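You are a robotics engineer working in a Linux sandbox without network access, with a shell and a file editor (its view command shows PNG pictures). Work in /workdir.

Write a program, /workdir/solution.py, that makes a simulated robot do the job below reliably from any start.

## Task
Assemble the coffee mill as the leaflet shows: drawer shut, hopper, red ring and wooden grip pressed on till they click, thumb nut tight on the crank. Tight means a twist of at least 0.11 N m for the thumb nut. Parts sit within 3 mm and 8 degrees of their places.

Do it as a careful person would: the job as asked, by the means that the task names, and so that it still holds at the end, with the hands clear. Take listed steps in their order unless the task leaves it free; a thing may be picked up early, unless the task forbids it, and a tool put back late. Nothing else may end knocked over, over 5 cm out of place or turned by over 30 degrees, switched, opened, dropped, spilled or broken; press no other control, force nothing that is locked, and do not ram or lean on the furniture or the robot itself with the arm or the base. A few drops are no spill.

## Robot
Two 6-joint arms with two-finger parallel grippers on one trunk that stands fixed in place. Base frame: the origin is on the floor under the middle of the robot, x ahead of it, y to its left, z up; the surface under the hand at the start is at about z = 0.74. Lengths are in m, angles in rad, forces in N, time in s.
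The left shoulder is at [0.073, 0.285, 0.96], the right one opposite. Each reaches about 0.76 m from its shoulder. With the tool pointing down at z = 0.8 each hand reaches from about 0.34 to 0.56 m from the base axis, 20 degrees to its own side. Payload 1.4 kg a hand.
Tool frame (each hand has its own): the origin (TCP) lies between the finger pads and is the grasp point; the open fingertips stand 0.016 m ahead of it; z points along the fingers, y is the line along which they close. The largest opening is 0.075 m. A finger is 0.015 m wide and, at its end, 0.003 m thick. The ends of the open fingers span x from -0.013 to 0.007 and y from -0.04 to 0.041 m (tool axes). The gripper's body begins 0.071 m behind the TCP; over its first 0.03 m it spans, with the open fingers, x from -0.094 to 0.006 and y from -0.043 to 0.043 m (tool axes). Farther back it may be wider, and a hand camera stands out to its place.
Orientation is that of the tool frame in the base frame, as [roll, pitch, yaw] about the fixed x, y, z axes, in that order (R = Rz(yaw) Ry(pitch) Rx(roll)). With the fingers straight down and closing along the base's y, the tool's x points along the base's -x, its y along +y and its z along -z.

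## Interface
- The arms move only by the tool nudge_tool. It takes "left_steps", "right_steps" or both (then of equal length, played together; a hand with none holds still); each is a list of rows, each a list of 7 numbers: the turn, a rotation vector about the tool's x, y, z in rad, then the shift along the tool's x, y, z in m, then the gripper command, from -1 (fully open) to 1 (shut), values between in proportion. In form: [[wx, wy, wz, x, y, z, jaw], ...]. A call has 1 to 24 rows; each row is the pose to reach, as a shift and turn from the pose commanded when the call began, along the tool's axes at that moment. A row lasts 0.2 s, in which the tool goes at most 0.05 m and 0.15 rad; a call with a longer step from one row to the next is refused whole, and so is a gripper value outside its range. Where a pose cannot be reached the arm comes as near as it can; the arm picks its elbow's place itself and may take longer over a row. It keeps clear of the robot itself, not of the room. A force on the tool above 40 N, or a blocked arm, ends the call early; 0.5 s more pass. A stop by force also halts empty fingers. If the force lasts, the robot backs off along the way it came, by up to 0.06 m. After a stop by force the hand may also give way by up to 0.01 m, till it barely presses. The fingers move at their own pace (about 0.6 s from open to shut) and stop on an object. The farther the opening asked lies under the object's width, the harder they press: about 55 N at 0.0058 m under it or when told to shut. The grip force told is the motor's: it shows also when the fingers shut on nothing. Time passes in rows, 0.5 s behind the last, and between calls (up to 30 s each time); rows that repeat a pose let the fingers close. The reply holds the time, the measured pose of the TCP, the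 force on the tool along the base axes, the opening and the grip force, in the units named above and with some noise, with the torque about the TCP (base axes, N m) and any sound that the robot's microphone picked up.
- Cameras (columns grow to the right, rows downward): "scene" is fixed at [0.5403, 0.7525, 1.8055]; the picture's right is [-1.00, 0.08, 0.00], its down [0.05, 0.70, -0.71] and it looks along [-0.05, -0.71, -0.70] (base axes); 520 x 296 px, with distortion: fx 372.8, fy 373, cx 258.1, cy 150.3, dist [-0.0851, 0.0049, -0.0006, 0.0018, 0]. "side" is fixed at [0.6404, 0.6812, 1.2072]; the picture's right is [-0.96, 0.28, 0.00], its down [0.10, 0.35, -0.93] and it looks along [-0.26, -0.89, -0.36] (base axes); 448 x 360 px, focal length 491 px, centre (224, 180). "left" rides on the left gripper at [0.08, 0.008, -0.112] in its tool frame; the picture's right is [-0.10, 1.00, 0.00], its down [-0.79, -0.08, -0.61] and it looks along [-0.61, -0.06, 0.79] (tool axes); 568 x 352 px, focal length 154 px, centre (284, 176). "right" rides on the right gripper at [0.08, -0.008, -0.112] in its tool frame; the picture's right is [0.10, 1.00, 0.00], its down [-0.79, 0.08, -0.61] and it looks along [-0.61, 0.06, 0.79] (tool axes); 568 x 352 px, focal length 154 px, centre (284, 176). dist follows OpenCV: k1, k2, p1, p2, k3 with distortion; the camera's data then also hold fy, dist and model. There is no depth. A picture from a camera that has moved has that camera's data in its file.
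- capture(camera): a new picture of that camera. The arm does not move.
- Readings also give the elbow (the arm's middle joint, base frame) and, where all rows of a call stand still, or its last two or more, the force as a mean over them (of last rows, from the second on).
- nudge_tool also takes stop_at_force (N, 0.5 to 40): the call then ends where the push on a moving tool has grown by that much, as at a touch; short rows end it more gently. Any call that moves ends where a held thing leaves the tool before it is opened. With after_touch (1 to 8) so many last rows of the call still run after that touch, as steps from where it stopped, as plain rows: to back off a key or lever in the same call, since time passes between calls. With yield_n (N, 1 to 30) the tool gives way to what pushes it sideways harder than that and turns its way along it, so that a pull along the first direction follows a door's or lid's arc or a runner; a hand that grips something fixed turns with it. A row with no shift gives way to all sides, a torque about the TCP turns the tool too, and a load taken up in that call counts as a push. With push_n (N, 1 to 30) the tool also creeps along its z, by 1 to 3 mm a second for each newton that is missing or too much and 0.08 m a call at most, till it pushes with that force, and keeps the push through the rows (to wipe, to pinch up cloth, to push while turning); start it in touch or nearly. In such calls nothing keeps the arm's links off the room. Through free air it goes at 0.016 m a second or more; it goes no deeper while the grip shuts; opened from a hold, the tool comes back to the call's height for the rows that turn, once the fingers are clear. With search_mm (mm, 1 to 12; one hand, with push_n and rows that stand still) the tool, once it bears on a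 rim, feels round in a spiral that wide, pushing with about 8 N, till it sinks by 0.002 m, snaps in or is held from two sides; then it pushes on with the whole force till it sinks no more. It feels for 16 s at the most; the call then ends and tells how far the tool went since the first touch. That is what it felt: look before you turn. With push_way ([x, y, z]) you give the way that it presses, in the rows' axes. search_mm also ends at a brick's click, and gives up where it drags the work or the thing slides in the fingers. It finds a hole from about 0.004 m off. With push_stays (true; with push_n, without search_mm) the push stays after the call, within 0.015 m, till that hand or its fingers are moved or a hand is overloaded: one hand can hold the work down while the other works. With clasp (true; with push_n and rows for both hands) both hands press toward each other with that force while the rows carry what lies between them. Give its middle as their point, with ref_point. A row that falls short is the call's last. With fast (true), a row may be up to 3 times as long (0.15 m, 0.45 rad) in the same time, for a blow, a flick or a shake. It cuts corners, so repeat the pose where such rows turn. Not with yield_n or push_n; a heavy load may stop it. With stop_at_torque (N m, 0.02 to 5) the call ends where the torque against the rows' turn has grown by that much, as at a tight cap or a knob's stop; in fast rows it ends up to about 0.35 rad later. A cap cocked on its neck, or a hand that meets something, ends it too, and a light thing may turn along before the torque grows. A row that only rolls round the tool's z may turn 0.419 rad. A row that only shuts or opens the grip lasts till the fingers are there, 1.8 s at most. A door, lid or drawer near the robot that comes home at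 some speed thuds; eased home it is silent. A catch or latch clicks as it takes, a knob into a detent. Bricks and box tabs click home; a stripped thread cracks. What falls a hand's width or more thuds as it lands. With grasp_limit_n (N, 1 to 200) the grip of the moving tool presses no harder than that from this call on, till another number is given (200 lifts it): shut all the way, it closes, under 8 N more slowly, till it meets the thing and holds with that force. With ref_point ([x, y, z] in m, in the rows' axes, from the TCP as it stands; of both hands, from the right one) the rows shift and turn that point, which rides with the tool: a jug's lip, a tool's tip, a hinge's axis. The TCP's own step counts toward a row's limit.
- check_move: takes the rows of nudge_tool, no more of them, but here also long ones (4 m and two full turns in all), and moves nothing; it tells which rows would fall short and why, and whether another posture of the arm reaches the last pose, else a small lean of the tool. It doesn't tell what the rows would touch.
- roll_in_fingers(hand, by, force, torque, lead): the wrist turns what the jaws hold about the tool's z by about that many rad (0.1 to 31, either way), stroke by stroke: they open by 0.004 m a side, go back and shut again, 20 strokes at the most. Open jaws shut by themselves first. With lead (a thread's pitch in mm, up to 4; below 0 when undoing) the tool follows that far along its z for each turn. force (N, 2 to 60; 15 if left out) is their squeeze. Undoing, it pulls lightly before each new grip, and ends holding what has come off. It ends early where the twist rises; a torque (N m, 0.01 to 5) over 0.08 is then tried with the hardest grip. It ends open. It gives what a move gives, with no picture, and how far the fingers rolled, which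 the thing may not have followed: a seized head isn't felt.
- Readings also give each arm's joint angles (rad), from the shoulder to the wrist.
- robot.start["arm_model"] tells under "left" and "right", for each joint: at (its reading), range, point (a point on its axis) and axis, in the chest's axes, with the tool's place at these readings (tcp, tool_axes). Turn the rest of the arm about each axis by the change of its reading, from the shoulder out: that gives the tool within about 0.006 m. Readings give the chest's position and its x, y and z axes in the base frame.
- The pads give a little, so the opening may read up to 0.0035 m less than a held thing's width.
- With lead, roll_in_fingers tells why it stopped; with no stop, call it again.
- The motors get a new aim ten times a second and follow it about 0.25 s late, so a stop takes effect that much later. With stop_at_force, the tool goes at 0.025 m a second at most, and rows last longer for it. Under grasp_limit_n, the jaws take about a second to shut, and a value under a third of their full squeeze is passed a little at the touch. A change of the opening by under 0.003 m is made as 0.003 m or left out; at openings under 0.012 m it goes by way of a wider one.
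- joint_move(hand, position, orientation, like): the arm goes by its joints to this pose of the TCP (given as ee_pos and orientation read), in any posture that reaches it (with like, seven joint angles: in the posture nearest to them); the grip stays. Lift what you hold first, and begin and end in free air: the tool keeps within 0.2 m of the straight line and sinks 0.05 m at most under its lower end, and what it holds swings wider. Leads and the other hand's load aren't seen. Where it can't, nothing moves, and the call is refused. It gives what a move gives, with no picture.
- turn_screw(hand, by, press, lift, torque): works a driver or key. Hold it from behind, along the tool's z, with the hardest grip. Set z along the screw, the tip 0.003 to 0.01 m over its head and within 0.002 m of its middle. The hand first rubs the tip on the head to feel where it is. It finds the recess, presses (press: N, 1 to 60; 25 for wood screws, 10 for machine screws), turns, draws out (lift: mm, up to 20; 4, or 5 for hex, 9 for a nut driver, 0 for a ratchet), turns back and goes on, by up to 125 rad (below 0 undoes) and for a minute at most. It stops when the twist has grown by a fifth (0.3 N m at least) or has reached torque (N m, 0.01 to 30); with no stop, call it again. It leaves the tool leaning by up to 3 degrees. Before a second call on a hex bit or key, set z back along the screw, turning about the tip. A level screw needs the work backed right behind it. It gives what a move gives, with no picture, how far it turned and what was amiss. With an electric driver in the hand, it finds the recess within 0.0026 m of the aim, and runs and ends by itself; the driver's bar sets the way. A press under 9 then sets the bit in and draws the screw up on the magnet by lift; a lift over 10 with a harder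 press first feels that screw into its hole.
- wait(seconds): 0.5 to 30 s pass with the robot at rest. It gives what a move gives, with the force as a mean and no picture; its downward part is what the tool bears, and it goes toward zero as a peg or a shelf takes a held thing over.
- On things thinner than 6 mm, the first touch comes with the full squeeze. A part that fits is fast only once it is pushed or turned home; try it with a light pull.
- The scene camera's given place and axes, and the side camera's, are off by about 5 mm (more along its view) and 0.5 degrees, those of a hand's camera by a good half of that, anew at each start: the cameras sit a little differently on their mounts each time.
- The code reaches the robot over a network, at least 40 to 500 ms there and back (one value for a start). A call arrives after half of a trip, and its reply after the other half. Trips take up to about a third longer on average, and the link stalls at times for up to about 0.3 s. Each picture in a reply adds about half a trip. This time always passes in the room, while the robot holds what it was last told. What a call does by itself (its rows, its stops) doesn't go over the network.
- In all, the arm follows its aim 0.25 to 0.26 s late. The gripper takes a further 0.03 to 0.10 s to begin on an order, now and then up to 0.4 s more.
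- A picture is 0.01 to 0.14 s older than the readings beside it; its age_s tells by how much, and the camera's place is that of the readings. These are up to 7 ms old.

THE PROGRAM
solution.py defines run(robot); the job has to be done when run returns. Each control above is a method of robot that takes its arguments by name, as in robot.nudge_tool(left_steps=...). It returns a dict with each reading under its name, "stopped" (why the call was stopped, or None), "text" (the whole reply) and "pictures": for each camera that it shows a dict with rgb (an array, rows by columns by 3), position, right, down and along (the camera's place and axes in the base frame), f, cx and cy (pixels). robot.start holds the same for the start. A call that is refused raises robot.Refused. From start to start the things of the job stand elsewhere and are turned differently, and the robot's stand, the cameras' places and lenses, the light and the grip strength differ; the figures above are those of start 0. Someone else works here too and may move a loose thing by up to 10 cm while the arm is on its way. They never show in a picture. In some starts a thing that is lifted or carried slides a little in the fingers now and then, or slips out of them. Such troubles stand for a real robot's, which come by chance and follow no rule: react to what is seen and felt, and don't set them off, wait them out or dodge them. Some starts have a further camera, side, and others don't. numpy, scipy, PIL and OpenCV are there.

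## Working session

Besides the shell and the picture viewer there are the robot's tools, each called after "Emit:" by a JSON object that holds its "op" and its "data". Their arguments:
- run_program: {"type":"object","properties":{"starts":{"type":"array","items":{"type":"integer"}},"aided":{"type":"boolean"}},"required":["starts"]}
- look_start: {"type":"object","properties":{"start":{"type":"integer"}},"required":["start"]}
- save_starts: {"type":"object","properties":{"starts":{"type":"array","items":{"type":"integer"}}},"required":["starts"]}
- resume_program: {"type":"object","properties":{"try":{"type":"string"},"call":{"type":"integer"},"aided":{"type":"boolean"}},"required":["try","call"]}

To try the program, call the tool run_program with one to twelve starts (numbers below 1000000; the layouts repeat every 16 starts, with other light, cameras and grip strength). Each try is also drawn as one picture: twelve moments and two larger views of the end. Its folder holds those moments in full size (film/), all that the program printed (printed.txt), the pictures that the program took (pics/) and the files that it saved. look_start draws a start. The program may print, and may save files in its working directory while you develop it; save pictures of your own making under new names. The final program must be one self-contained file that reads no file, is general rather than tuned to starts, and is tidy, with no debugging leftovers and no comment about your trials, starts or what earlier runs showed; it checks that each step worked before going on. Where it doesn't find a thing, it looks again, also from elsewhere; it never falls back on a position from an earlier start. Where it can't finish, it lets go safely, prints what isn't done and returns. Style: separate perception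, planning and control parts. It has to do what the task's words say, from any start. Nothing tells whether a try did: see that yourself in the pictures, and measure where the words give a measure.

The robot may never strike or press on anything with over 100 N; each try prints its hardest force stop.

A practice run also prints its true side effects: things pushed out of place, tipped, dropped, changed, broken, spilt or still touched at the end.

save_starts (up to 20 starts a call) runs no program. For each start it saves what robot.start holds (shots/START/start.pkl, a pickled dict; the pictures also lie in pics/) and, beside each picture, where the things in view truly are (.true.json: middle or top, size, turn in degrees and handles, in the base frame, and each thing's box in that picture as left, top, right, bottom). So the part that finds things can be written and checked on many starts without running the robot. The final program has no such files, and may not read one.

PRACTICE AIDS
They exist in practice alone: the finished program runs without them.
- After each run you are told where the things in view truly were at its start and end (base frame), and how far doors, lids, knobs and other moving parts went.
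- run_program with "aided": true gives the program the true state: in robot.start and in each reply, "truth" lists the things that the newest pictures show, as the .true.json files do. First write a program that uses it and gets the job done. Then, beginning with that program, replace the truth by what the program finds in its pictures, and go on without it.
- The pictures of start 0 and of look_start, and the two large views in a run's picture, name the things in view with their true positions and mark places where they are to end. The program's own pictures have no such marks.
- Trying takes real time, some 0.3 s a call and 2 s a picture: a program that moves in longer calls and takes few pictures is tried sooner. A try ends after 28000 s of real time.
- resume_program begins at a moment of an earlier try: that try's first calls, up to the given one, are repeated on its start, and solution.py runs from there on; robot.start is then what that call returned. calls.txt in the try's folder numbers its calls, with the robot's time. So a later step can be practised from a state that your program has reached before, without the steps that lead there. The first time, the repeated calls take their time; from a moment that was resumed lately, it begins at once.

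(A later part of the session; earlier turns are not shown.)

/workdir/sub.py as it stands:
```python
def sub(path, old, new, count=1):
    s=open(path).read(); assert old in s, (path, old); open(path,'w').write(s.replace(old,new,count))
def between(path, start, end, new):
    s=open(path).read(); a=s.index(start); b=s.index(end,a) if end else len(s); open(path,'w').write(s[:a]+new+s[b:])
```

View /workdir/v/a.png

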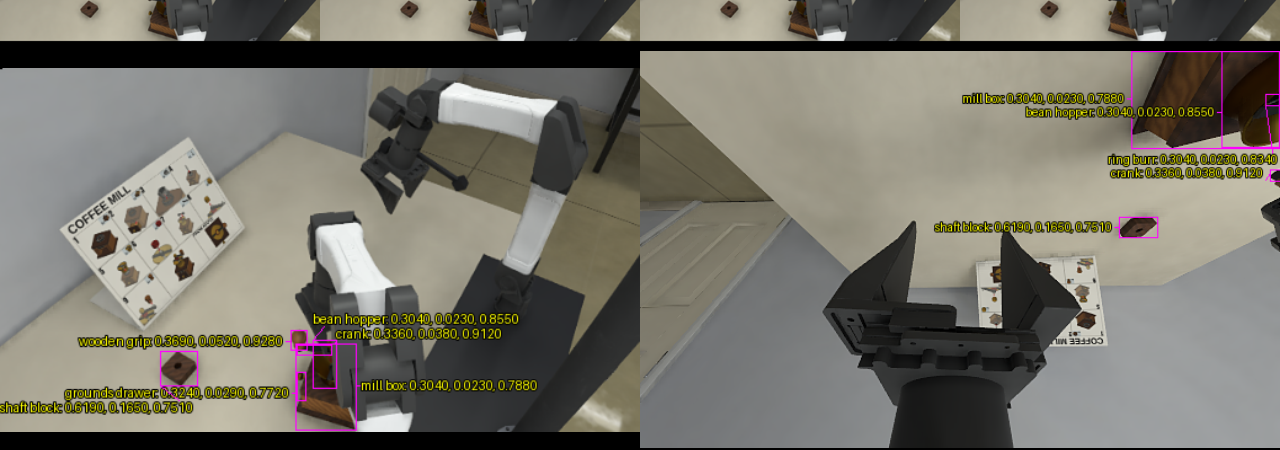

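```bash
cd /workdir && wc -l src/* && cat build.sh hd.py
```

```text
   382 src/a_geometry.py
   102 src/b_shapes.py
   465 src/c_tracking.py
   284 src/d_finding.py
   401 src/e_planning.py
   131 src/f_control.py
   278 src/g_handling.py
   430 src/h_assembly.py
  2473 total
#!/bin/bash
# usage: build.sh [extra files...]  -> solution.py (and lib.py without the extras)
cat src/[a-z]_*.py > lib.py
cat lib.py "$@" > solution.py
import sys; sys.path.insert(0,'/workdir')
from sub import *
A,B,C,D,E,F,G,H=['/workdir/src/'+n+'.py' for n in 'a_geometry b_shapes c_tracking d_finding e_planning f_control g_handling h_assembly'.split()]
```

```bash
cd /workdir && cat src/h_assembly.py
```

```text
# ======================================================================================
# Assembly
# ======================================================================================

# Where a part ends on its base (mm), the turns (degrees) in which it fits, the heights above
# its seat (mm) at which it is brought into line, and whether it is pressed on till it clicks.
Seat = namedtuple("Seat", "base point turns stops clicks")
SEATS = {
    "burr": Seat("box", (0, 0, 84.4), ALONG_X, (17,), False),
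    "shaft": Seat("box", (0, 0, 58), ALL_ROUND[::2], (54, 32), False),
    "hopper": Seat("box", (0, 0, 84.4), ALONG_X, (108, 60), True),
    "ring": Seat("shaft", (0, 0, 88), ALL_ROUND, (42,), True),
    "crank": Seat("shaft", (0, 0, 101.5), ALONG_X + ALONG_Y, (27,), False),
    "nut": Seat("shaft", (0, 0, 111.5), ALL_ROUND, (16.5,), False),
    "grip": Seat("crank", (CRANK_LENGTH, 0, 10.1), ALL_ROUND, (19,), True),
}
DRAWER_HOME, DRAWER_KNOB = np.array([0, -20.5, 9.8]) * MM, np.array([0, -65, 30]) * MM
THREAD_START, THREAD_PITCH, STROKE = 5.5 * MM, 0.8 * MM, 210 * DEG
TIGHT, SLIP_LEVER = 0.11, 6.9 * MM
SQUARE_ASKEW = 17 * DEG
GRIP_AND_CRANK = 46.5 * MM


class Wrench:
    """Work on the shaft: one hand turns it from above, the other holds the crank back and feels the twist."""

    def __init__(self, handler):
        self.handler, self.world, self.planner = handler, handler.world, handler.planner
        if "nut" in self.world.group("box"):
            self.find_crank()
        hub = self.hub()
        for hand in HANDS[::-1]:
            self.backstop = self.planner.backstop(OTHER[hand], hub)
            if self.backstop is not None and self.planner.reaches_over(hand, hub + 55 * MM * UP):
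                break
        else:
            raise NoWay("the nut's place is out of reach")
        self.arm, self.other = handler.arms[hand], handler.arms[OTHER[hand]]
        self.first = bearing(hand, hub) + STROKE / 2
        self.heading, self.height = self.first, 0.0
        self.unloaded = None

    def hub(self):
        return apply(self.world.pose("shaft"), np.array(SEATS["crank"].point) * MM)

    def axis(self, height):
        """The point of the shaft's axis that far above the nut's seat."""
        return apply(self.world.pose("shaft"), np.array(SEATS["nut"].point) * MM) + height * UP

    def tools(self, headings):
        return pose(tool_axes(headings, 0.0), self.axis(self.height + 19 * MM))

    def come_to(self, arm, opening, target, before):
        """Brings a hand to a pose at the mill, with a look from the pose before it."""
        self.handler.travel(arm, arm.joints_for(before), opening)
        arm.settle(before, 2 * MM, 1)
        on_box = inv(self.world.pose("box")) @ target
        self.handler.look(*HANDS)
        target = self.world.pose("box") @ on_box
        arm.slide(target, 5 * MM)
        if arm.settle(target, MM, 1) > 6 * MM:
            raise Setback("something is in the %s hand's way" % arm.hand)
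        arm.settle(target, MM, 3)
        return target

    def block(self):
        self.come_to(self.other, 4 * MM, self.backstop, raised(self.backstop, LIFT))
        self.unloaded = self.other.tool[:3, 3]

    def come_to_nut(self):
        self.heading = self.first
        self.come_to(self.arm, 44 * MM, self.tools(self.first), raised(self.tools(self.first), LIFT))

    def twist(self):
        """The clockwise twist (N m): at least, from how far the crank pushes the soft arm aside; and as the wrist reads it."""
        way = np.cross(unit((self.unloaded - self.axis(0)) * [1, 1, 0]), UP)
        least = (self.other.tool[:3, 3] - self.unloaded) @ way / self.other.compliance(way) * CRANK_LENGTH * MM
        return least, self.world.readings[self.arm.hand + "_wrist_torque"][2]

    def turn_to(self, heading, force=0.0):
        arm, fast = self.arm, abs(heading - self.heading) > 3
        headings = np.linspace(self.heading, heading, int(abs(heading - self.heading) / (0.31 if fast else 0.1)) + 3)
        self.heading = heading
        arm.play([arm.aim, *arm.leading_aims(self.tools(headings[1:]), -force * UP)], fast)

    def regrip(self, tolerance=1.2 * MM):
        self.arm.set_jaw(36 * MM)
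        self.turn_to(self.first)
        self.arm.settle(self.tools(self.first), tolerance, 2)

    def run_down(self):
        """Long strokes with fingers that slip when the nut is snug."""
        stiff_strokes = 0
        for stroke in range(20):
            self.arm.set_jaw(0, 8 if stroke < 2 else 16)
            self.turn_to(self.first - STROKE, 1.5 if stroke == 0 else 0)
            least, read = self.twist()
            stiff_strokes += read > 0.1
            self.height = max(self.height - THREAD_PITCH * STROKE / (2 * np.pi), 0)
            self.regrip(2.5 * MM)
            if stroke > 1 and (least > 0.05 or stiff_strokes > 1):
                return
        raise Setback("the nut doesn't come to a seat")

    def tighten(self):
        """Short turns with the full grip, till the twist rises sharply or stays at what the fingers can hold."""
        self.arm.open_to(0)
        near_slipping = 0.9 * SLIP_LEVER * min(self.world.readings[self.arm.hand + "_grip_force"], 58)
        peaks, hard_turns = [self.twist()[0]] * 2, 0
        for _ in range(70):
            if self.heading < self.first - STROKE + 7 * DEG:
                self.regrip()
                self.arm.open_to(0)
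            self.turn_to(self.heading - 6 * DEG)
            least, read = self.twist()
            peaks.append(max(least, peaks[-1]))
            hard_turns += read > near_slipping
            if least > TIGHT and read > near_slipping and (peaks[-1] > peaks[-3] + 0.04 or hard_turns > 5):
                break
        self.turn_to(self.heading + 6 * DEG)
        self.arm.open_to(44 * MM)
        if peaks[-1] < TIGHT:
            raise Setback("the nut doesn't get tight")

    def find_crank(self):
        """The crank's direction, wherever it has been turned to."""
        world, lookout = self.world, self.handler.lookout
        world.forget("crank")
        world.loosen("box", spread(3, 0, 0, 2))
        try:
            views = self.handler.look(*HANDS)
        finally:
            world.put("crank", shift(self.hub()), np.ones(6), world.things["box"])
        place = lookout.finder.best_turn("crank", views, np.arange(0, 360, 5) * DEG, UP)
        world.put("crank", place, spread(0.5, 0.5, 1, 4), world.things["box"])
        if world.follow(views).get("crank", 0) < WELL_SEEN:
            raise Setback("the crank can't be made out")
        return yaw_of(world.pose("crank"))

    def pinch(self):
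        """Squeezes the wooden grip and the crank's end together, so that nothing levers on the shaft."""
        middle = apply(self.world.pose("crank"), [CRANK_LENGTH * MM, 0, GRIP_AND_CRANK / 2])
        target = self.planner.pinch(self.other.hand, middle)
        self.come_to(self.other, FULL_OPENING, target, target @ BACK_OFF)
        self.other.set_jaw(0, 40)
        self.other.play([self.other.aim] * 8)
        if abs(self.other.opening - GRIP_AND_CRANK) > 6 * MM:
            raise Setback("the fingers didn't get the wooden grip")

    def centre_square(self):
        """Tightening leaves the square askew in the crank's hole. Turns it back by the nut, which takes the shaft along."""
        arm, hold = self.arm, self.planner.nut_hold(self.arm.hand)
        hold = self.come_to(arm, 46 * MM, hold, raised(hold, LIFT))
        arm.open_to(0)

        def lead():
            to_end = self.other.tool[:3, 3] - (arm.tool @ ON_NUT)[:3, 3]
            return np.arctan2(arm.tool[1, 1], arm.tool[0, 1]) - np.arctan2(to_end[1], to_end[0])

        start = lead()
        for turn in np.arange(3, 37, 3) * DEG:
            arm.slide(twisted(hold @ ON_NUT, np.r_[0, 0, 0, turn * UP]) @ inv(ON_NUT), 3 * MM)
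            if wrap(lead() - start) > SQUARE_ASKEW - 1.5 * DEG:
                break
        arm.open_to(46 * MM)
        arm.slide(raised(arm.tool, LIFT))

    def point_crank(self):
        """Turns shaft and crank clockwise by the nut, till the crank points as in the leaflet."""
        self.handler.park(self.other)
        self.come_to_nut()
        for _ in range(7):
            turn = (self.find_crank() - yaw_of(self.world.pose("box")) + 2.5 * DEG) % (2 * np.pi) - 2.5 * DEG
            if turn < 2.5 * DEG:
                return self.arm.slide(raised(self.arm.tool, LIFT))
            self.regrip()
            self.arm.set_jaw(0, 16)
            self.turn_to(self.first - min(turn if turn < 20 * DEG else turn - 6 * DEG, 170 * DEG))
            self.arm.open_to(44 * MM)
        raise Setback("the crank doesn't point the right way")


class Assembly:
    """The steps of the leaflet. Each checks its result, and can be begun again after a setback."""

    def __init__(self, handler):
        self.handler, self.world, self.planner = handler, handler.world, handler.planner
        self.site = self.wrench = None
        self.grip_clicked = False

    def steps(self):
        """What is to be done, the part that it needs, and how."""
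        fits = [("fit the " + name, name, functools.partial(self.fit, name)) for name in ("burr", "shaft", "hopper", "ring", "crank")]
        return [("stand the box ready", "box", self.stand_box), ("shut the drawer", "drawer", self.fit_drawer), *fits,
                ("tighten the nut", "nut", self.fit_nut), ("put the grip on", "grip", self.fit_grip),
                ("press the grip home", "box", self.press_grip), ("point the crank", "box", lambda: self.wrench.point_crank())]

    def stand_box(self):
        """Stands the box where both hands reach over it."""
        for _ in range(8):
            if self.site is not None and norm(difference(self.world.pose("box"), self.site) * [1, 1, 1, 0, 0, 0.1]) < 0.025:
                return
            plan, in_way = self.planner.site()
            if in_way and not self.world.holder("box"):
                name = self.handler.held.name if self.handler.held else in_way[0]
                self.handler.move(name, self.planner.stopover(name, None, [(room, plan.goal) for room in rooms_against(name)]))
            else:
                self.free_hands_for("box")
                self.handler.move("box", plan)
                self.site = plan.goal
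        raise Setback("no room for the box")

    def free_hands_for(self, name):
        held = self.handler.held
        if held and held.name != name:
            self.handler.move(held.name, self.planner.stopover(held.name))

    def offset(self, name, base, point):
        """Where a part is from a point of its base, along the base's axes."""
        return (inv(self.world.pose(base)) @ self.world.pose(name))[:3, 3] - point

    def fit_drawer(self):
        if "drawer" not in self.world.group("box"):
            self.stand_box()
            self.start_drawer()
        self.shut_drawer()

    def start_drawer(self):
        handler, world = self.handler, self.world

        def place(out, above=0.0):
            nose_down = rot_x(-0.015 if out > 85 * MM else 0)
            return world.pose("box") @ pose(nose_down, DRAWER_HOME + [0, -out, above])

        handler.fetch("drawer", (world.pose("box") @ DRAWER_MOUTH)[None], LIFT)
        arm = handler.held.arm
        handler.carry(place(114 * MM, 15 * MM))
        handler.align(lambda: place(109 * MM, 6 * MM), 3 * MM)
        handler.align(lambda: place(98.5 * MM, 5 * MM), MM)
        arm.slide(handler.tool_for(place(95.5 * MM, -MM)), 2 * MM)
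        force, swing = world.pose("box")[:3, 1] - UP, np.array([2 * MM, 0, 0, 0, 0.03, 0.01])
        if handler.insert(place, 46 * MM, force, swing, (0, 59 * MM, 0)) > 55 * MM:
            arm.slide(handler.tool_for(place(112 * MM, 2 * MM)), 3 * MM)
            raise Setback("the drawer sticks")
        arm.bear(0)
        handler.release(world.pose("drawer"), spread(1.5, 3, 3, 2), "box")

    def shut_drawer(self):
        handler, world = self.handler, self.world
        hand, R = self.planner.poke(world.pose("box"), apply(world.pose("box"), DRAWER_HOME + DRAWER_KNOB))
        arm = handler.arms[hand]

        def at_knob(out, above=0.0):
            return pose(R, apply(world.pose("box"), DRAWER_HOME + DRAWER_KNOB + [0, -out, above]))

        handler.park(handler.arms[OTHER[hand]])
        arm.open_to(0)
        for force in (4, 7, 10):
            before = 14 * MM - self.offset("drawer", "box", DRAWER_HOME)[1]
            handler.travel(arm, arm.joints_for(at_knob(before, 45 * MM)))
            arm.slide(at_knob(before))
            arm.settle(at_knob(before), 1.5 * MM)
            arm.slide(at_knob(8 * MM), 4 * MM)
            arm.slide(at_knob(0), MM)
            arm.push(arm.joints_for(at_knob(0)), force * world.pose("box")[:3, 1])
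            pushed = world.pose("box") @ shift((inv(world.pose("box")) @ arm.tool)[1, 3] * np.eye(3)[1])
            arm.slide(at_knob(25 * MM, 5 * MM))
            arm.slide(at_knob(25 * MM, 50 * MM))
            world.loosen("box", spread(1.5, 0, 0, 1))
            world.put("drawer", pushed @ shift([0, -DRAWER_KNOB[1], DRAWER_HOME[2]]), spread(1.5, 0.5, 0.5, 0.5),
                      world.things["box"])
            handler.look(*HANDS)
            if self.offset("drawer", "box", DRAWER_HOME)[1] > -1.5 * MM:
                return
        raise Setback("the drawer isn't shut")

    def seat_poses(self, name):
        seat = SEATS[name]
        return pose(rot_z(np.array(seat.turns) * DEG), np.array(seat.point) * MM)

    def fit(self, name):
        if name not in self.world.group("box"):
            self.put_on(name)
        self.check_seated(name)

    def put_on(self, name):
        handler, world, seat = self.handler, self.world, SEATS[name]
        mill, stops = world.group("box"), np.array(seat.stops) * MM
        if name == "burr":
            self.stand_box()
        choices = self.seat_poses(name)
        home = choices[handler.fetch(name, world.pose(seat.base) @ choices, stops[0] + 14 * MM, mill)]
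        arm = handler.held.arm

        def place(height):
            T = world.pose(seat.base) @ raised(home, height)
            if name == "hopper" and height > 20 * MM:
                T[:2, 3] = apply(world.pose("shaft"), [0, 0, 0.12])[:2]
            return T

        handler.carry(place(stops[0] + 14 * MM))
        meeting = apply(place(stops[-1]), [0, 0, 30 * MM if name in ("hopper", "shaft") else 0])
        handler.watch(meeting, [name, *mill], [place(height) for height in (0, 0.05, 0.1)])
        for height in stops[:-1]:
            handler.align(functools.partial(place, height), 2 * MM, OTHER[arm.hand])
            arm.slide(handler.tool_for(place(stops[-1] + 2 * MM)), 5 * MM)
        handler.align(functools.partial(place, stops[-1]), 0.6 * MM, OTHER[arm.hand])
        if name == "grip" and handler.lookout.matches.get("crank", 0) < WELL_SEEN:
            raise Setback("the crank has turned away")
        arm.heard = ""
        swing = np.array([2.5 * MM, 2.5 * MM, 0, 0, 0, 0.18 if name == "crank" else 0.025])
        left = handler.insert(place, (1.5 if seat.clicks else 0.5) * MM, -1.5 * UP, swing)
        if left > (5 if seat.clicks else 2.5) * MM or seat.clicks and name != "grip" and not arm.press_home():
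            arm.slide(handler.tool_for(place(stops[0])), 4 * MM)
            raise Setback("the %s doesn't go home" % name)
        arm.bear(0)
        self.grip_clicked = name == "grip" and "snap" in arm.heard
        turned = difference(world.pose(name), place(0)) * [0, 0, 0, 0, 0, 1]
        sigma = spread(0.5, 0.7, 5 if name == "crank" else 0.7, 2)
        handler.release(twisted(place(0), turned), sigma, "crank" if name == "grip" else "box", 50 * MM)

    def check_seated(self, name):
        self.world.loosen("box", spread(0.5, 0, 0, 0.3))
        self.handler.look(*HANDS)
        if self.handler.lookout.matches.get(name, 1) < 0.3:
            self.handler.write_off(name)
            raise Setback("the %s isn't on its seat" % name)

    def fit_nut(self):
        handler, world = self.handler, self.world
        self.wrench = wrench = Wrench(handler)
        if "nut" in world.group("box"):
            handler.park(wrench.arm)
            wrench.block()
            wrench.height = np.clip((world.pose("nut")[:3, 3] - wrench.axis(0))[2], 0, THREAD_START)
            wrench.come_to_nut()
        else:
            self.start_nut()
        wrench.run_down()
        wrench.tighten()
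        world.put("nut", shift(wrench.axis(0)), spread(0.4, 1.5, 0.5, 1), world.things["box"])
        wrench.find_crank()
        if self.offset("nut", "shaft", np.array(SEATS["nut"].point) * MM)[2] > 2.5 * MM:
            raise Setback("the nut isn't down")
        for arm in (wrench.arm, wrench.other):
            arm.slide(raised(arm.tool, LIFT))

    def start_nut(self):
        handler, world, wrench = self.handler, self.world, self.wrench
        handler.fetch("nut", world.pose("shaft") @ self.seat_poses("nut"), 28 * MM, world.group("box"), [wrench.arm.hand])

        def place(height):
            T = shift(wrench.axis(height))
            return T @ pose(rot_z(wrench.first + np.pi - yaw_of(handler.tool_for(T))))

        handler.park(wrench.arm)
        wrench.block()
        handler.carry(place(28 * MM))
        handler.align(functools.partial(place, SEATS["nut"].stops[0] * MM), 0.6 * MM, wrench.other.hand)
        swing = np.array([1.5 * MM, 1.5 * MM, 0, 0, 0, 0])
        if handler.insert(place, THREAD_START + 0.5 * MM, -UP, swing) > THREAD_START + 2.5 * MM:
            raise Setback("the nut doesn't go over the shaft's end")
        world.put("nut", world.pose("nut"), spread(0.3, 3, 0.3, 1), world.things["box"])
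        handler.held, wrench.arm.load, wrench.height = None, 0.0, THREAD_START

    def fit_grip(self):
        if self.handler.lookout.matches.get("crank", 1) < WELL_SEEN:
            self.wrench.find_crank()
        if "grip" not in self.world.group("box"):
            self.world.loosen("crank", spread(0, 0, 0, 5))
            self.put_on("grip")
        self.world.loosen("crank", spread(0, 0, 0, 3))
        self.check_seated("grip")

    def press_grip(self):
        wrench, holder = self.wrench, self.wrench.other
        self.handler.park(wrench.arm)
        holder.heard = ""
        try:
            wrench.pinch()
        finally:
            self.grip_clicked |= "snap" in holder.heard
        if not self.grip_clicked:
            raise Setback("the grip hasn't clicked")
        wrench.centre_square()
        holder.open_to(FULL_OPENING)
        holder.slide(holder.tool @ BACK_OFF)


ATTEMPTS = 8


def attempt(handler, task, part, step, troubles):
    """Tries one step till it has worked; tells whether it has."""
    for count in range(ATTEMPTS):
        try:
            if count:
                handler.recover()
            handler.find_missing()
            if not handler.world.known >= {part, "box"}:
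                raise Setback("not found: " + ", ".join(handler.world.missing()))
            step()
            return True
        except troubles as trouble:
            print("Setback in trying to %s: %s" % (task, trouble))
    return False


def let_go(handler, troubles):
    """Sets down what is held and takes the hands away."""
    for count in range(3):
        with contextlib.suppress(*troubles):
            if count or handler.held:
                handler.recover()
            if handler.held:
                handler.move(handler.held.name, handler.planner.stopover(handler.held.name))
            for arm in handler.arms.values():
                handler.park(arm)
            return


def run(robot):
    troubles = (Setback, robot.Refused)
    handler = Handler(robot)
    to_do = Assembly(handler).steps()
    handler.take_stock()
    while to_do and attempt(handler, *to_do[0], troubles):
        del to_do[0]
    let_go(handler, troubles)
    print("Not done: " + ", ".join(task for task, _, _ in to_do) if to_do else "The mill is assembled.")
```

```bash
cd /workdir && cat src/g_handling.py
```

```text
# ======================================================================================
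# Control: handling things
# ======================================================================================

Hold = namedtuple("Hold", "name arm grasp")
SURVEY = np.array([(-0.35, 0.1, 1.5, 1.0, 1.8, -0.4), (0.2, 0.25, 1.35, 0.9, 1.2, 0.5),
                   (0.6, -0.1, 1.8, 0.85, 1.57, 0), (0.85, 0.15, 1.55, 1.3, 1.57, -0.3)])
WIGGLE_PERIODS, WIGGLE_PHASES = np.array([6, 6, 5, 9, 11, 12]), np.array([np.pi / 2, 0, 0, 0, 0, 0])


def is_displaced(name, T, before):
    step = difference(T, before)
    spun = 0 if name in ROUND else norm(step[3:])
    return norm(step[:3]) > 12 * MM or max(spun, norm(T[:3, 2] - before[:3, 2])) > 15 * DEG


class Handler:
    """Finds things, picks them up, brings them into line and lets them go."""

    def __init__(self, robot):
        self.world = World(robot.start)
        self.lookout, self.planner = Lookout(robot, self.world), Planner(self.world)
        self.arms = {}
        for hand in HANDS:
            self.arms[hand] = Arm(robot, self.world, hand, self.arms)
        self.first_views = [View(name, picture, robot.start) for name, picture in robot.start["pictures"].items()]
        self.held = None

    def look(self, *cameras):
        """Follows the things. If one seems gone, looks again with all cameras, and goes on only if it is still there."""
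        world, lookout = self.world, self.lookout
        places = {name: world.pose(name) for name in world.loose() if name in world.known}
        views = lookout.look(*cameras)
        if doubted := [name for name in places if name not in world.known]:
            more = views + lookout.shoot(*(name for name in world.cameras if name not in cameras))
            lookout.review(more)
            lookout.locate(more, PLAIN)
            for name in doubted:
                if name not in world.known or is_displaced(name, world.pose(name), places[name]):
                    raise Setback("the %s isn't where it was" % name)
        return views

    def travel(self, arm, q, opening=None):
        if opening is not None and abs(arm.opening - opening) > 2 * MM:
            arm.open_to(opening)
        load = self.held.name if self.held and self.held.arm is arm else None
        arm.follow(self.planner.path(arm.hand, q, load), (22 if load else 36) * MM)

    def park(self, arm):
        if np.abs(arm.q - REST).max() > 0.1:
            try:
                self.travel(arm, REST)
            except NoWay:
                self.travel(self.arms[OTHER[arm.hand]], REST)
                self.travel(arm, REST)

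    def free_arms(self):
        return [arm for arm in self.arms.values() if not self.held or self.held.arm is not arm]

    def survey(self):
        """Pictures of the whole table from all sides."""
        lookout, views = self.lookout, []
        for arm in self.arms.values():
            self.park(arm)
        for arm in self.free_arms():
            arm.set_jaw(FULL_OPENING)
            for k in np.flatnonzero(self.planner.clearance(arm.hand, SURVEY, FULL_OPENING) >= TRAVEL_GAP):
                self.travel(arm, SURVEY[k])
                views += lookout.shoot(arm.hand, *([] if k % 3 else ["scene"]))
            self.park(arm)
        return sorted(lookout.shoot(*lookout.fixed_cameras, *HANDS) + views, key=lambda view: view.camera != "scene")

    def take_stock(self):
        self.lookout.take_stock(self.survey() + self.first_views)

    def find_missing(self):
        """Looks from where the hands are, then from near where the thing last was, then all over the table."""
        world, lookout, views = self.world, self.lookout, []
        for source in (lambda: lookout.shoot(*lookout.fixed_cameras, *HANDS), self.peer, self.survey):
            if world.missing():
                views += source()
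                lookout.review(views)
                lookout.locate(views, LIKELY if source == self.survey else PLAIN)

    def peer(self):
        name, views = self.world.missing()[0], []
        spot = np.r_[self.world.pose(name)[:2, 3], TABLE_Z + 20 * MM]
        anywhere_near = [(Shape(drum(170, (0, 130), TABLE)), shift(spot))]
        for arm in self.free_arms():
            with contextlib.suppress(NoWay):
                self.travel(arm, self.planner.viewpoint(arm.hand, spot, [], 0.9, keep_clear=anywhere_near))
                views += self.lookout.shoot(arm.hand)
                self.park(arm)
        return views + self.lookout.shoot(*self.lookout.fixed_cameras)

    def write_off(self, name):
        """The thing is loose from now on, and has to be found anew."""
        self.world.put(name, self.world.pose(name), np.ones(6))
        self.world.forget(name)

    def recover(self):
        """After a setback: a dropped part written off, the hands up and out of touch."""
        if self.held:
            name, arm, grasp = self.held
            arm.bear(arm.load)
            if arm.opening < max(grasp.width / 4, 1.2 * MM):
                self.write_off(name)
                self.held, arm.load = None, 0.0
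        for arm in self.arms.values():
            if np.abs(arm.q - REST).max() > 0.1:
                if arm in self.free_arms() and arm.jaw > 0.99:
                    arm.open_to(arm.opening + 20 * MM)
                self.rise(arm)
        for arm in self.free_arms():
            if arm.jaw > -1:
                arm.open_to(FULL_OPENING)

    def rise(self, arm):
        if abs(arm.tool[2, 1]) > 0.85 and arm in self.free_arms():
            arm.slide(arm.tool @ BACK_OFF)
        heights = np.arange(0, 0.111, 0.01)
        tools = raised(arm.tool, heights)
        usable = (joint_room(arm.joints_for(tools)) > LEAST_ROOM) & (tools[:, 2, 3] < TABLE_Z + 0.28)
        arm.slide(tools[np.cumprod(usable[1:]).sum()])

    def tool_for(self, T):
        """The tool pose that brings the held thing to T."""
        return T @ inv(self.world.pose(self.held.name)) @ self.held.arm.tool

    def reach_for(self, name, arm, grasp):
        """Brings the open fingers round the part, looking on the way."""
        world, place = self.world, self.world.pose(name)
        self.travel(arm, arm.joints_for(raised(place @ grasp.approach, LIFT)), grasp.opening)
        for height, tolerance, tries in ((LIFT, 2 * MM, 1), (0, MM, 4)):
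            world.loosen(name, spread(1, 0, 0, 0.5))
            views = self.look(arm.hand)
            self.lookout.mend_spin(name, views if height else [])
            if self.lookout.matches.get(name, 1) < HARDLY_SEEN:
                self.write_off(name)
            if name not in world.known or is_displaced(name, world.pose(name), place):
                raise Setback("the %s isn't as it was" % name)
            arm.settle(raised(world.pose(name) @ grasp.approach, height), tolerance, tries)
            if height:
                arm.slide(raised(world.pose(name) @ grasp.approach, 3 * MM))

    def pick(self, name, plan):
        world, arm, grasp = self.world, self.arms[plan.hand], plan.grasp
        self.park(self.arms[OTHER[arm.hand]])
        if self.held:
            return
        try:
            self.reach_for(name, arm, grasp)
        except NoWay:
            self.planner.ways_barred[name, arm.hand] += 1
            raise
        arm.open_to(0)
        if not max(grasp.width - 4.5 * MM, 0.8 * MM) < arm.opening < grasp.width + 5 * MM:
            world.loosen(name, spread(4, 0, 0, 8))
            self.planner.discourage(name, grasp)
            raise Setback("the fingers didn't get the %s" % name)
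        world.put(name, world.pose(name) @ grasp.approach @ inv(grasp.tool), spread(1.3, 1, 1, 3), world.tools[arm.hand])
        self.held, top = Hold(name, arm, grasp), raised(arm.tool, LIFT)
        arm.bear(sum(WEIGHT[part] for part in world.group(name)))
        arm.slide(top)
        arm.settle(top, 3 * MM, 2)
        self.check_hold()

    def check_hold(self, *more_cameras):
        name, arm, grasp = self.held
        if arm.opening < max(grasp.width / 4, 0.8 * MM):
            raise Setback("the %s has slipped out" % name)
        self.world.loosen(name, spread(0.3, 0.3, 0.3, 0.3))
        return self.look(arm.hand, *more_cameras)

    def carry(self, T):
        self.travel(self.held.arm, self.held.arm.joints_for(self.tool_for(T)))

    def set_down(self, goal):
        name, arm, _ = self.held
        self.carry(raised(goal, LIFT))
        self.check_hold()
        arm.settle(self.tool_for(raised(goal, LIFT)), 3 * MM, 2)
        arm.slide(self.tool_for(raised(goal, 6 * MM)))
        arm.slide(self.tool_for(raised(goal, -2 * MM)), 2 * MM)
        arm.bear(0)
        self.release(settled(name, self.world.pose(name)), spread(2 + 3 * (lean_of(goal) > 0), 0.1, 0.02, 2))
        self.look(arm.hand)

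    def release(self, place, sigma, on=None, rise=LIFT):
        name, arm, grasp = self.held
        self.world.put(name, place, sigma, self.world.things.get(on))
        self.held = None
        arm.open_to(grasp.opening)
        arm.slide(raised(arm.tool, rise))

    def rake(self, name):
        hand, start, end = self.planner.rake(name)
        arm, place = self.arms[hand], self.world.pose(name)
        self.park(self.arms[OTHER[hand]])
        self.travel(arm, arm.joints_for(raised(start, LIFT)), 0)
        self.look(hand)
        mended = shift((self.world.pose(name) - place)[:3, 3])
        arm.slide(mended @ start, 4 * MM)
        arm.settle(mended @ start, 2 * MM, 2)
        self.write_off(name)
        arm.slide(mended @ end, 4 * MM, -UP)
        arm.slide(raised(end, LIFT))

    def move(self, name, plan):
        if not np.isfinite(plan.cost):
            if name in self.world.loose() and not self.held:
                self.rake(name)
            raise NoWay("no grasp for the %s where it was" % name)
        self.pick(name, plan)
        self.set_down(plan.goal)

    def fetch(self, name, goals, rise, touching=(), hands=HANDS):
        """Takes the part so that it can be fitted at one of the goals, by way of the table if need be; tells which."""
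        world, planner = self.world, self.planner
        for _ in range(4):
            costs = planner.fitting_costs(name, goals, rise, touching, hands)
            plan = planner.transfer(name, goals, costs)
            if plan.cost > (20 if name == "shaft" else 1.5):
                detour = planner.stopover(name, costs, [(BOX_ROOM, world.pose("box"))])
                if not detour.cost + 0.5 >= plan.cost or np.isinf(plan.cost):
                    self.move(name, detour)
                    continue
            self.pick(name, plan)
            return np.abs(goals - plan.goal).sum((1, 2)).argmin()
        raise NoWay("no grasp by which the %s can be fitted" % name)

    def watch(self, point, names, places):
        """Brings the free hand's camera to see `point` from the side, clear of the held part's coming places."""
        world, arm = self.world, self.held.arm
        other, sight = self.arms[OTHER[arm.hand]], point - world.cameras[arm.hand].pose[:3, 3]
        taken = [piece for T in places for piece in world.arm_shapes(arm.hand, arm.joints_for(self.tool_for(T)), 0.05)]
        other.set_jaw(FULL_OPENING)
        with contextlib.suppress(NoWay):
            self.travel(other, self.planner.viewpoint(other.hand, point, names, 0.3, np.arctan2(*sight[1::-1]), taken))

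    def align(self, target, tolerance, *more_cameras):
        """Looks and corrects till the held part is at target()."""
        arm = self.held.arm
        for _ in range(4):
            views = self.check_hold(*more_cameras)
            if arm.miss(self.tool_for(target())) < 1.3 * tolerance:
                break
            arm.settle(self.tool_for(target()), tolerance, 5)
        return views

    def insert(self, place, end, force, swing, pivot=(0, 0, 0)):
        """Moves the held part along place(distance to go) as far as `end`; tells what is left to go.

        Where it sticks, it is pushed with `force` and wiggled about the pivot by growing multiples of `swing`.
        """
        name, arm, _ = self.held
        way, pivot = unit(place(0)[:3, 3] - place(10 * MM)[:3, 3]), shift(pivot)
        rows, effort = np.arange(1, ROWS_PER_CALL + 1)[:, None], 0
        wiggle = np.sin(2 * np.pi * rows / WIGGLE_PERIODS + WIGGLE_PHASES) * np.abs(np.sin(np.pi * rows / len(rows))) ** 0.5

        def to_go():
            return (place(0)[:3, 3] - self.world.pose(name)[:3, 3]) @ way

        for _ in range(30):
            left = to_go()
            if left < end + (2 * MM if effort > 1 else 0) or effort > 4:
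                break
            if effort:
                poses = [place(left) @ twisted(pivot, step) @ inv(pivot) for step in effort * wiggle * swing]
                q = arm.joints_for(self.tool_for(np.array(poses)))
                arm.play(arm.aims_for(q) + arm.strain(q, force))
            else:
                distances = np.linspace(left, max(left - 12 * MM, end - 3 * MM), 9)[1:]
                arm.play(arm.leading_aims([self.tool_for(place(distance)) for distance in distances]))
            effort = effort + 1 if left - to_go() < (2 if effort else 6) * MM else 0
        return to_go()
```

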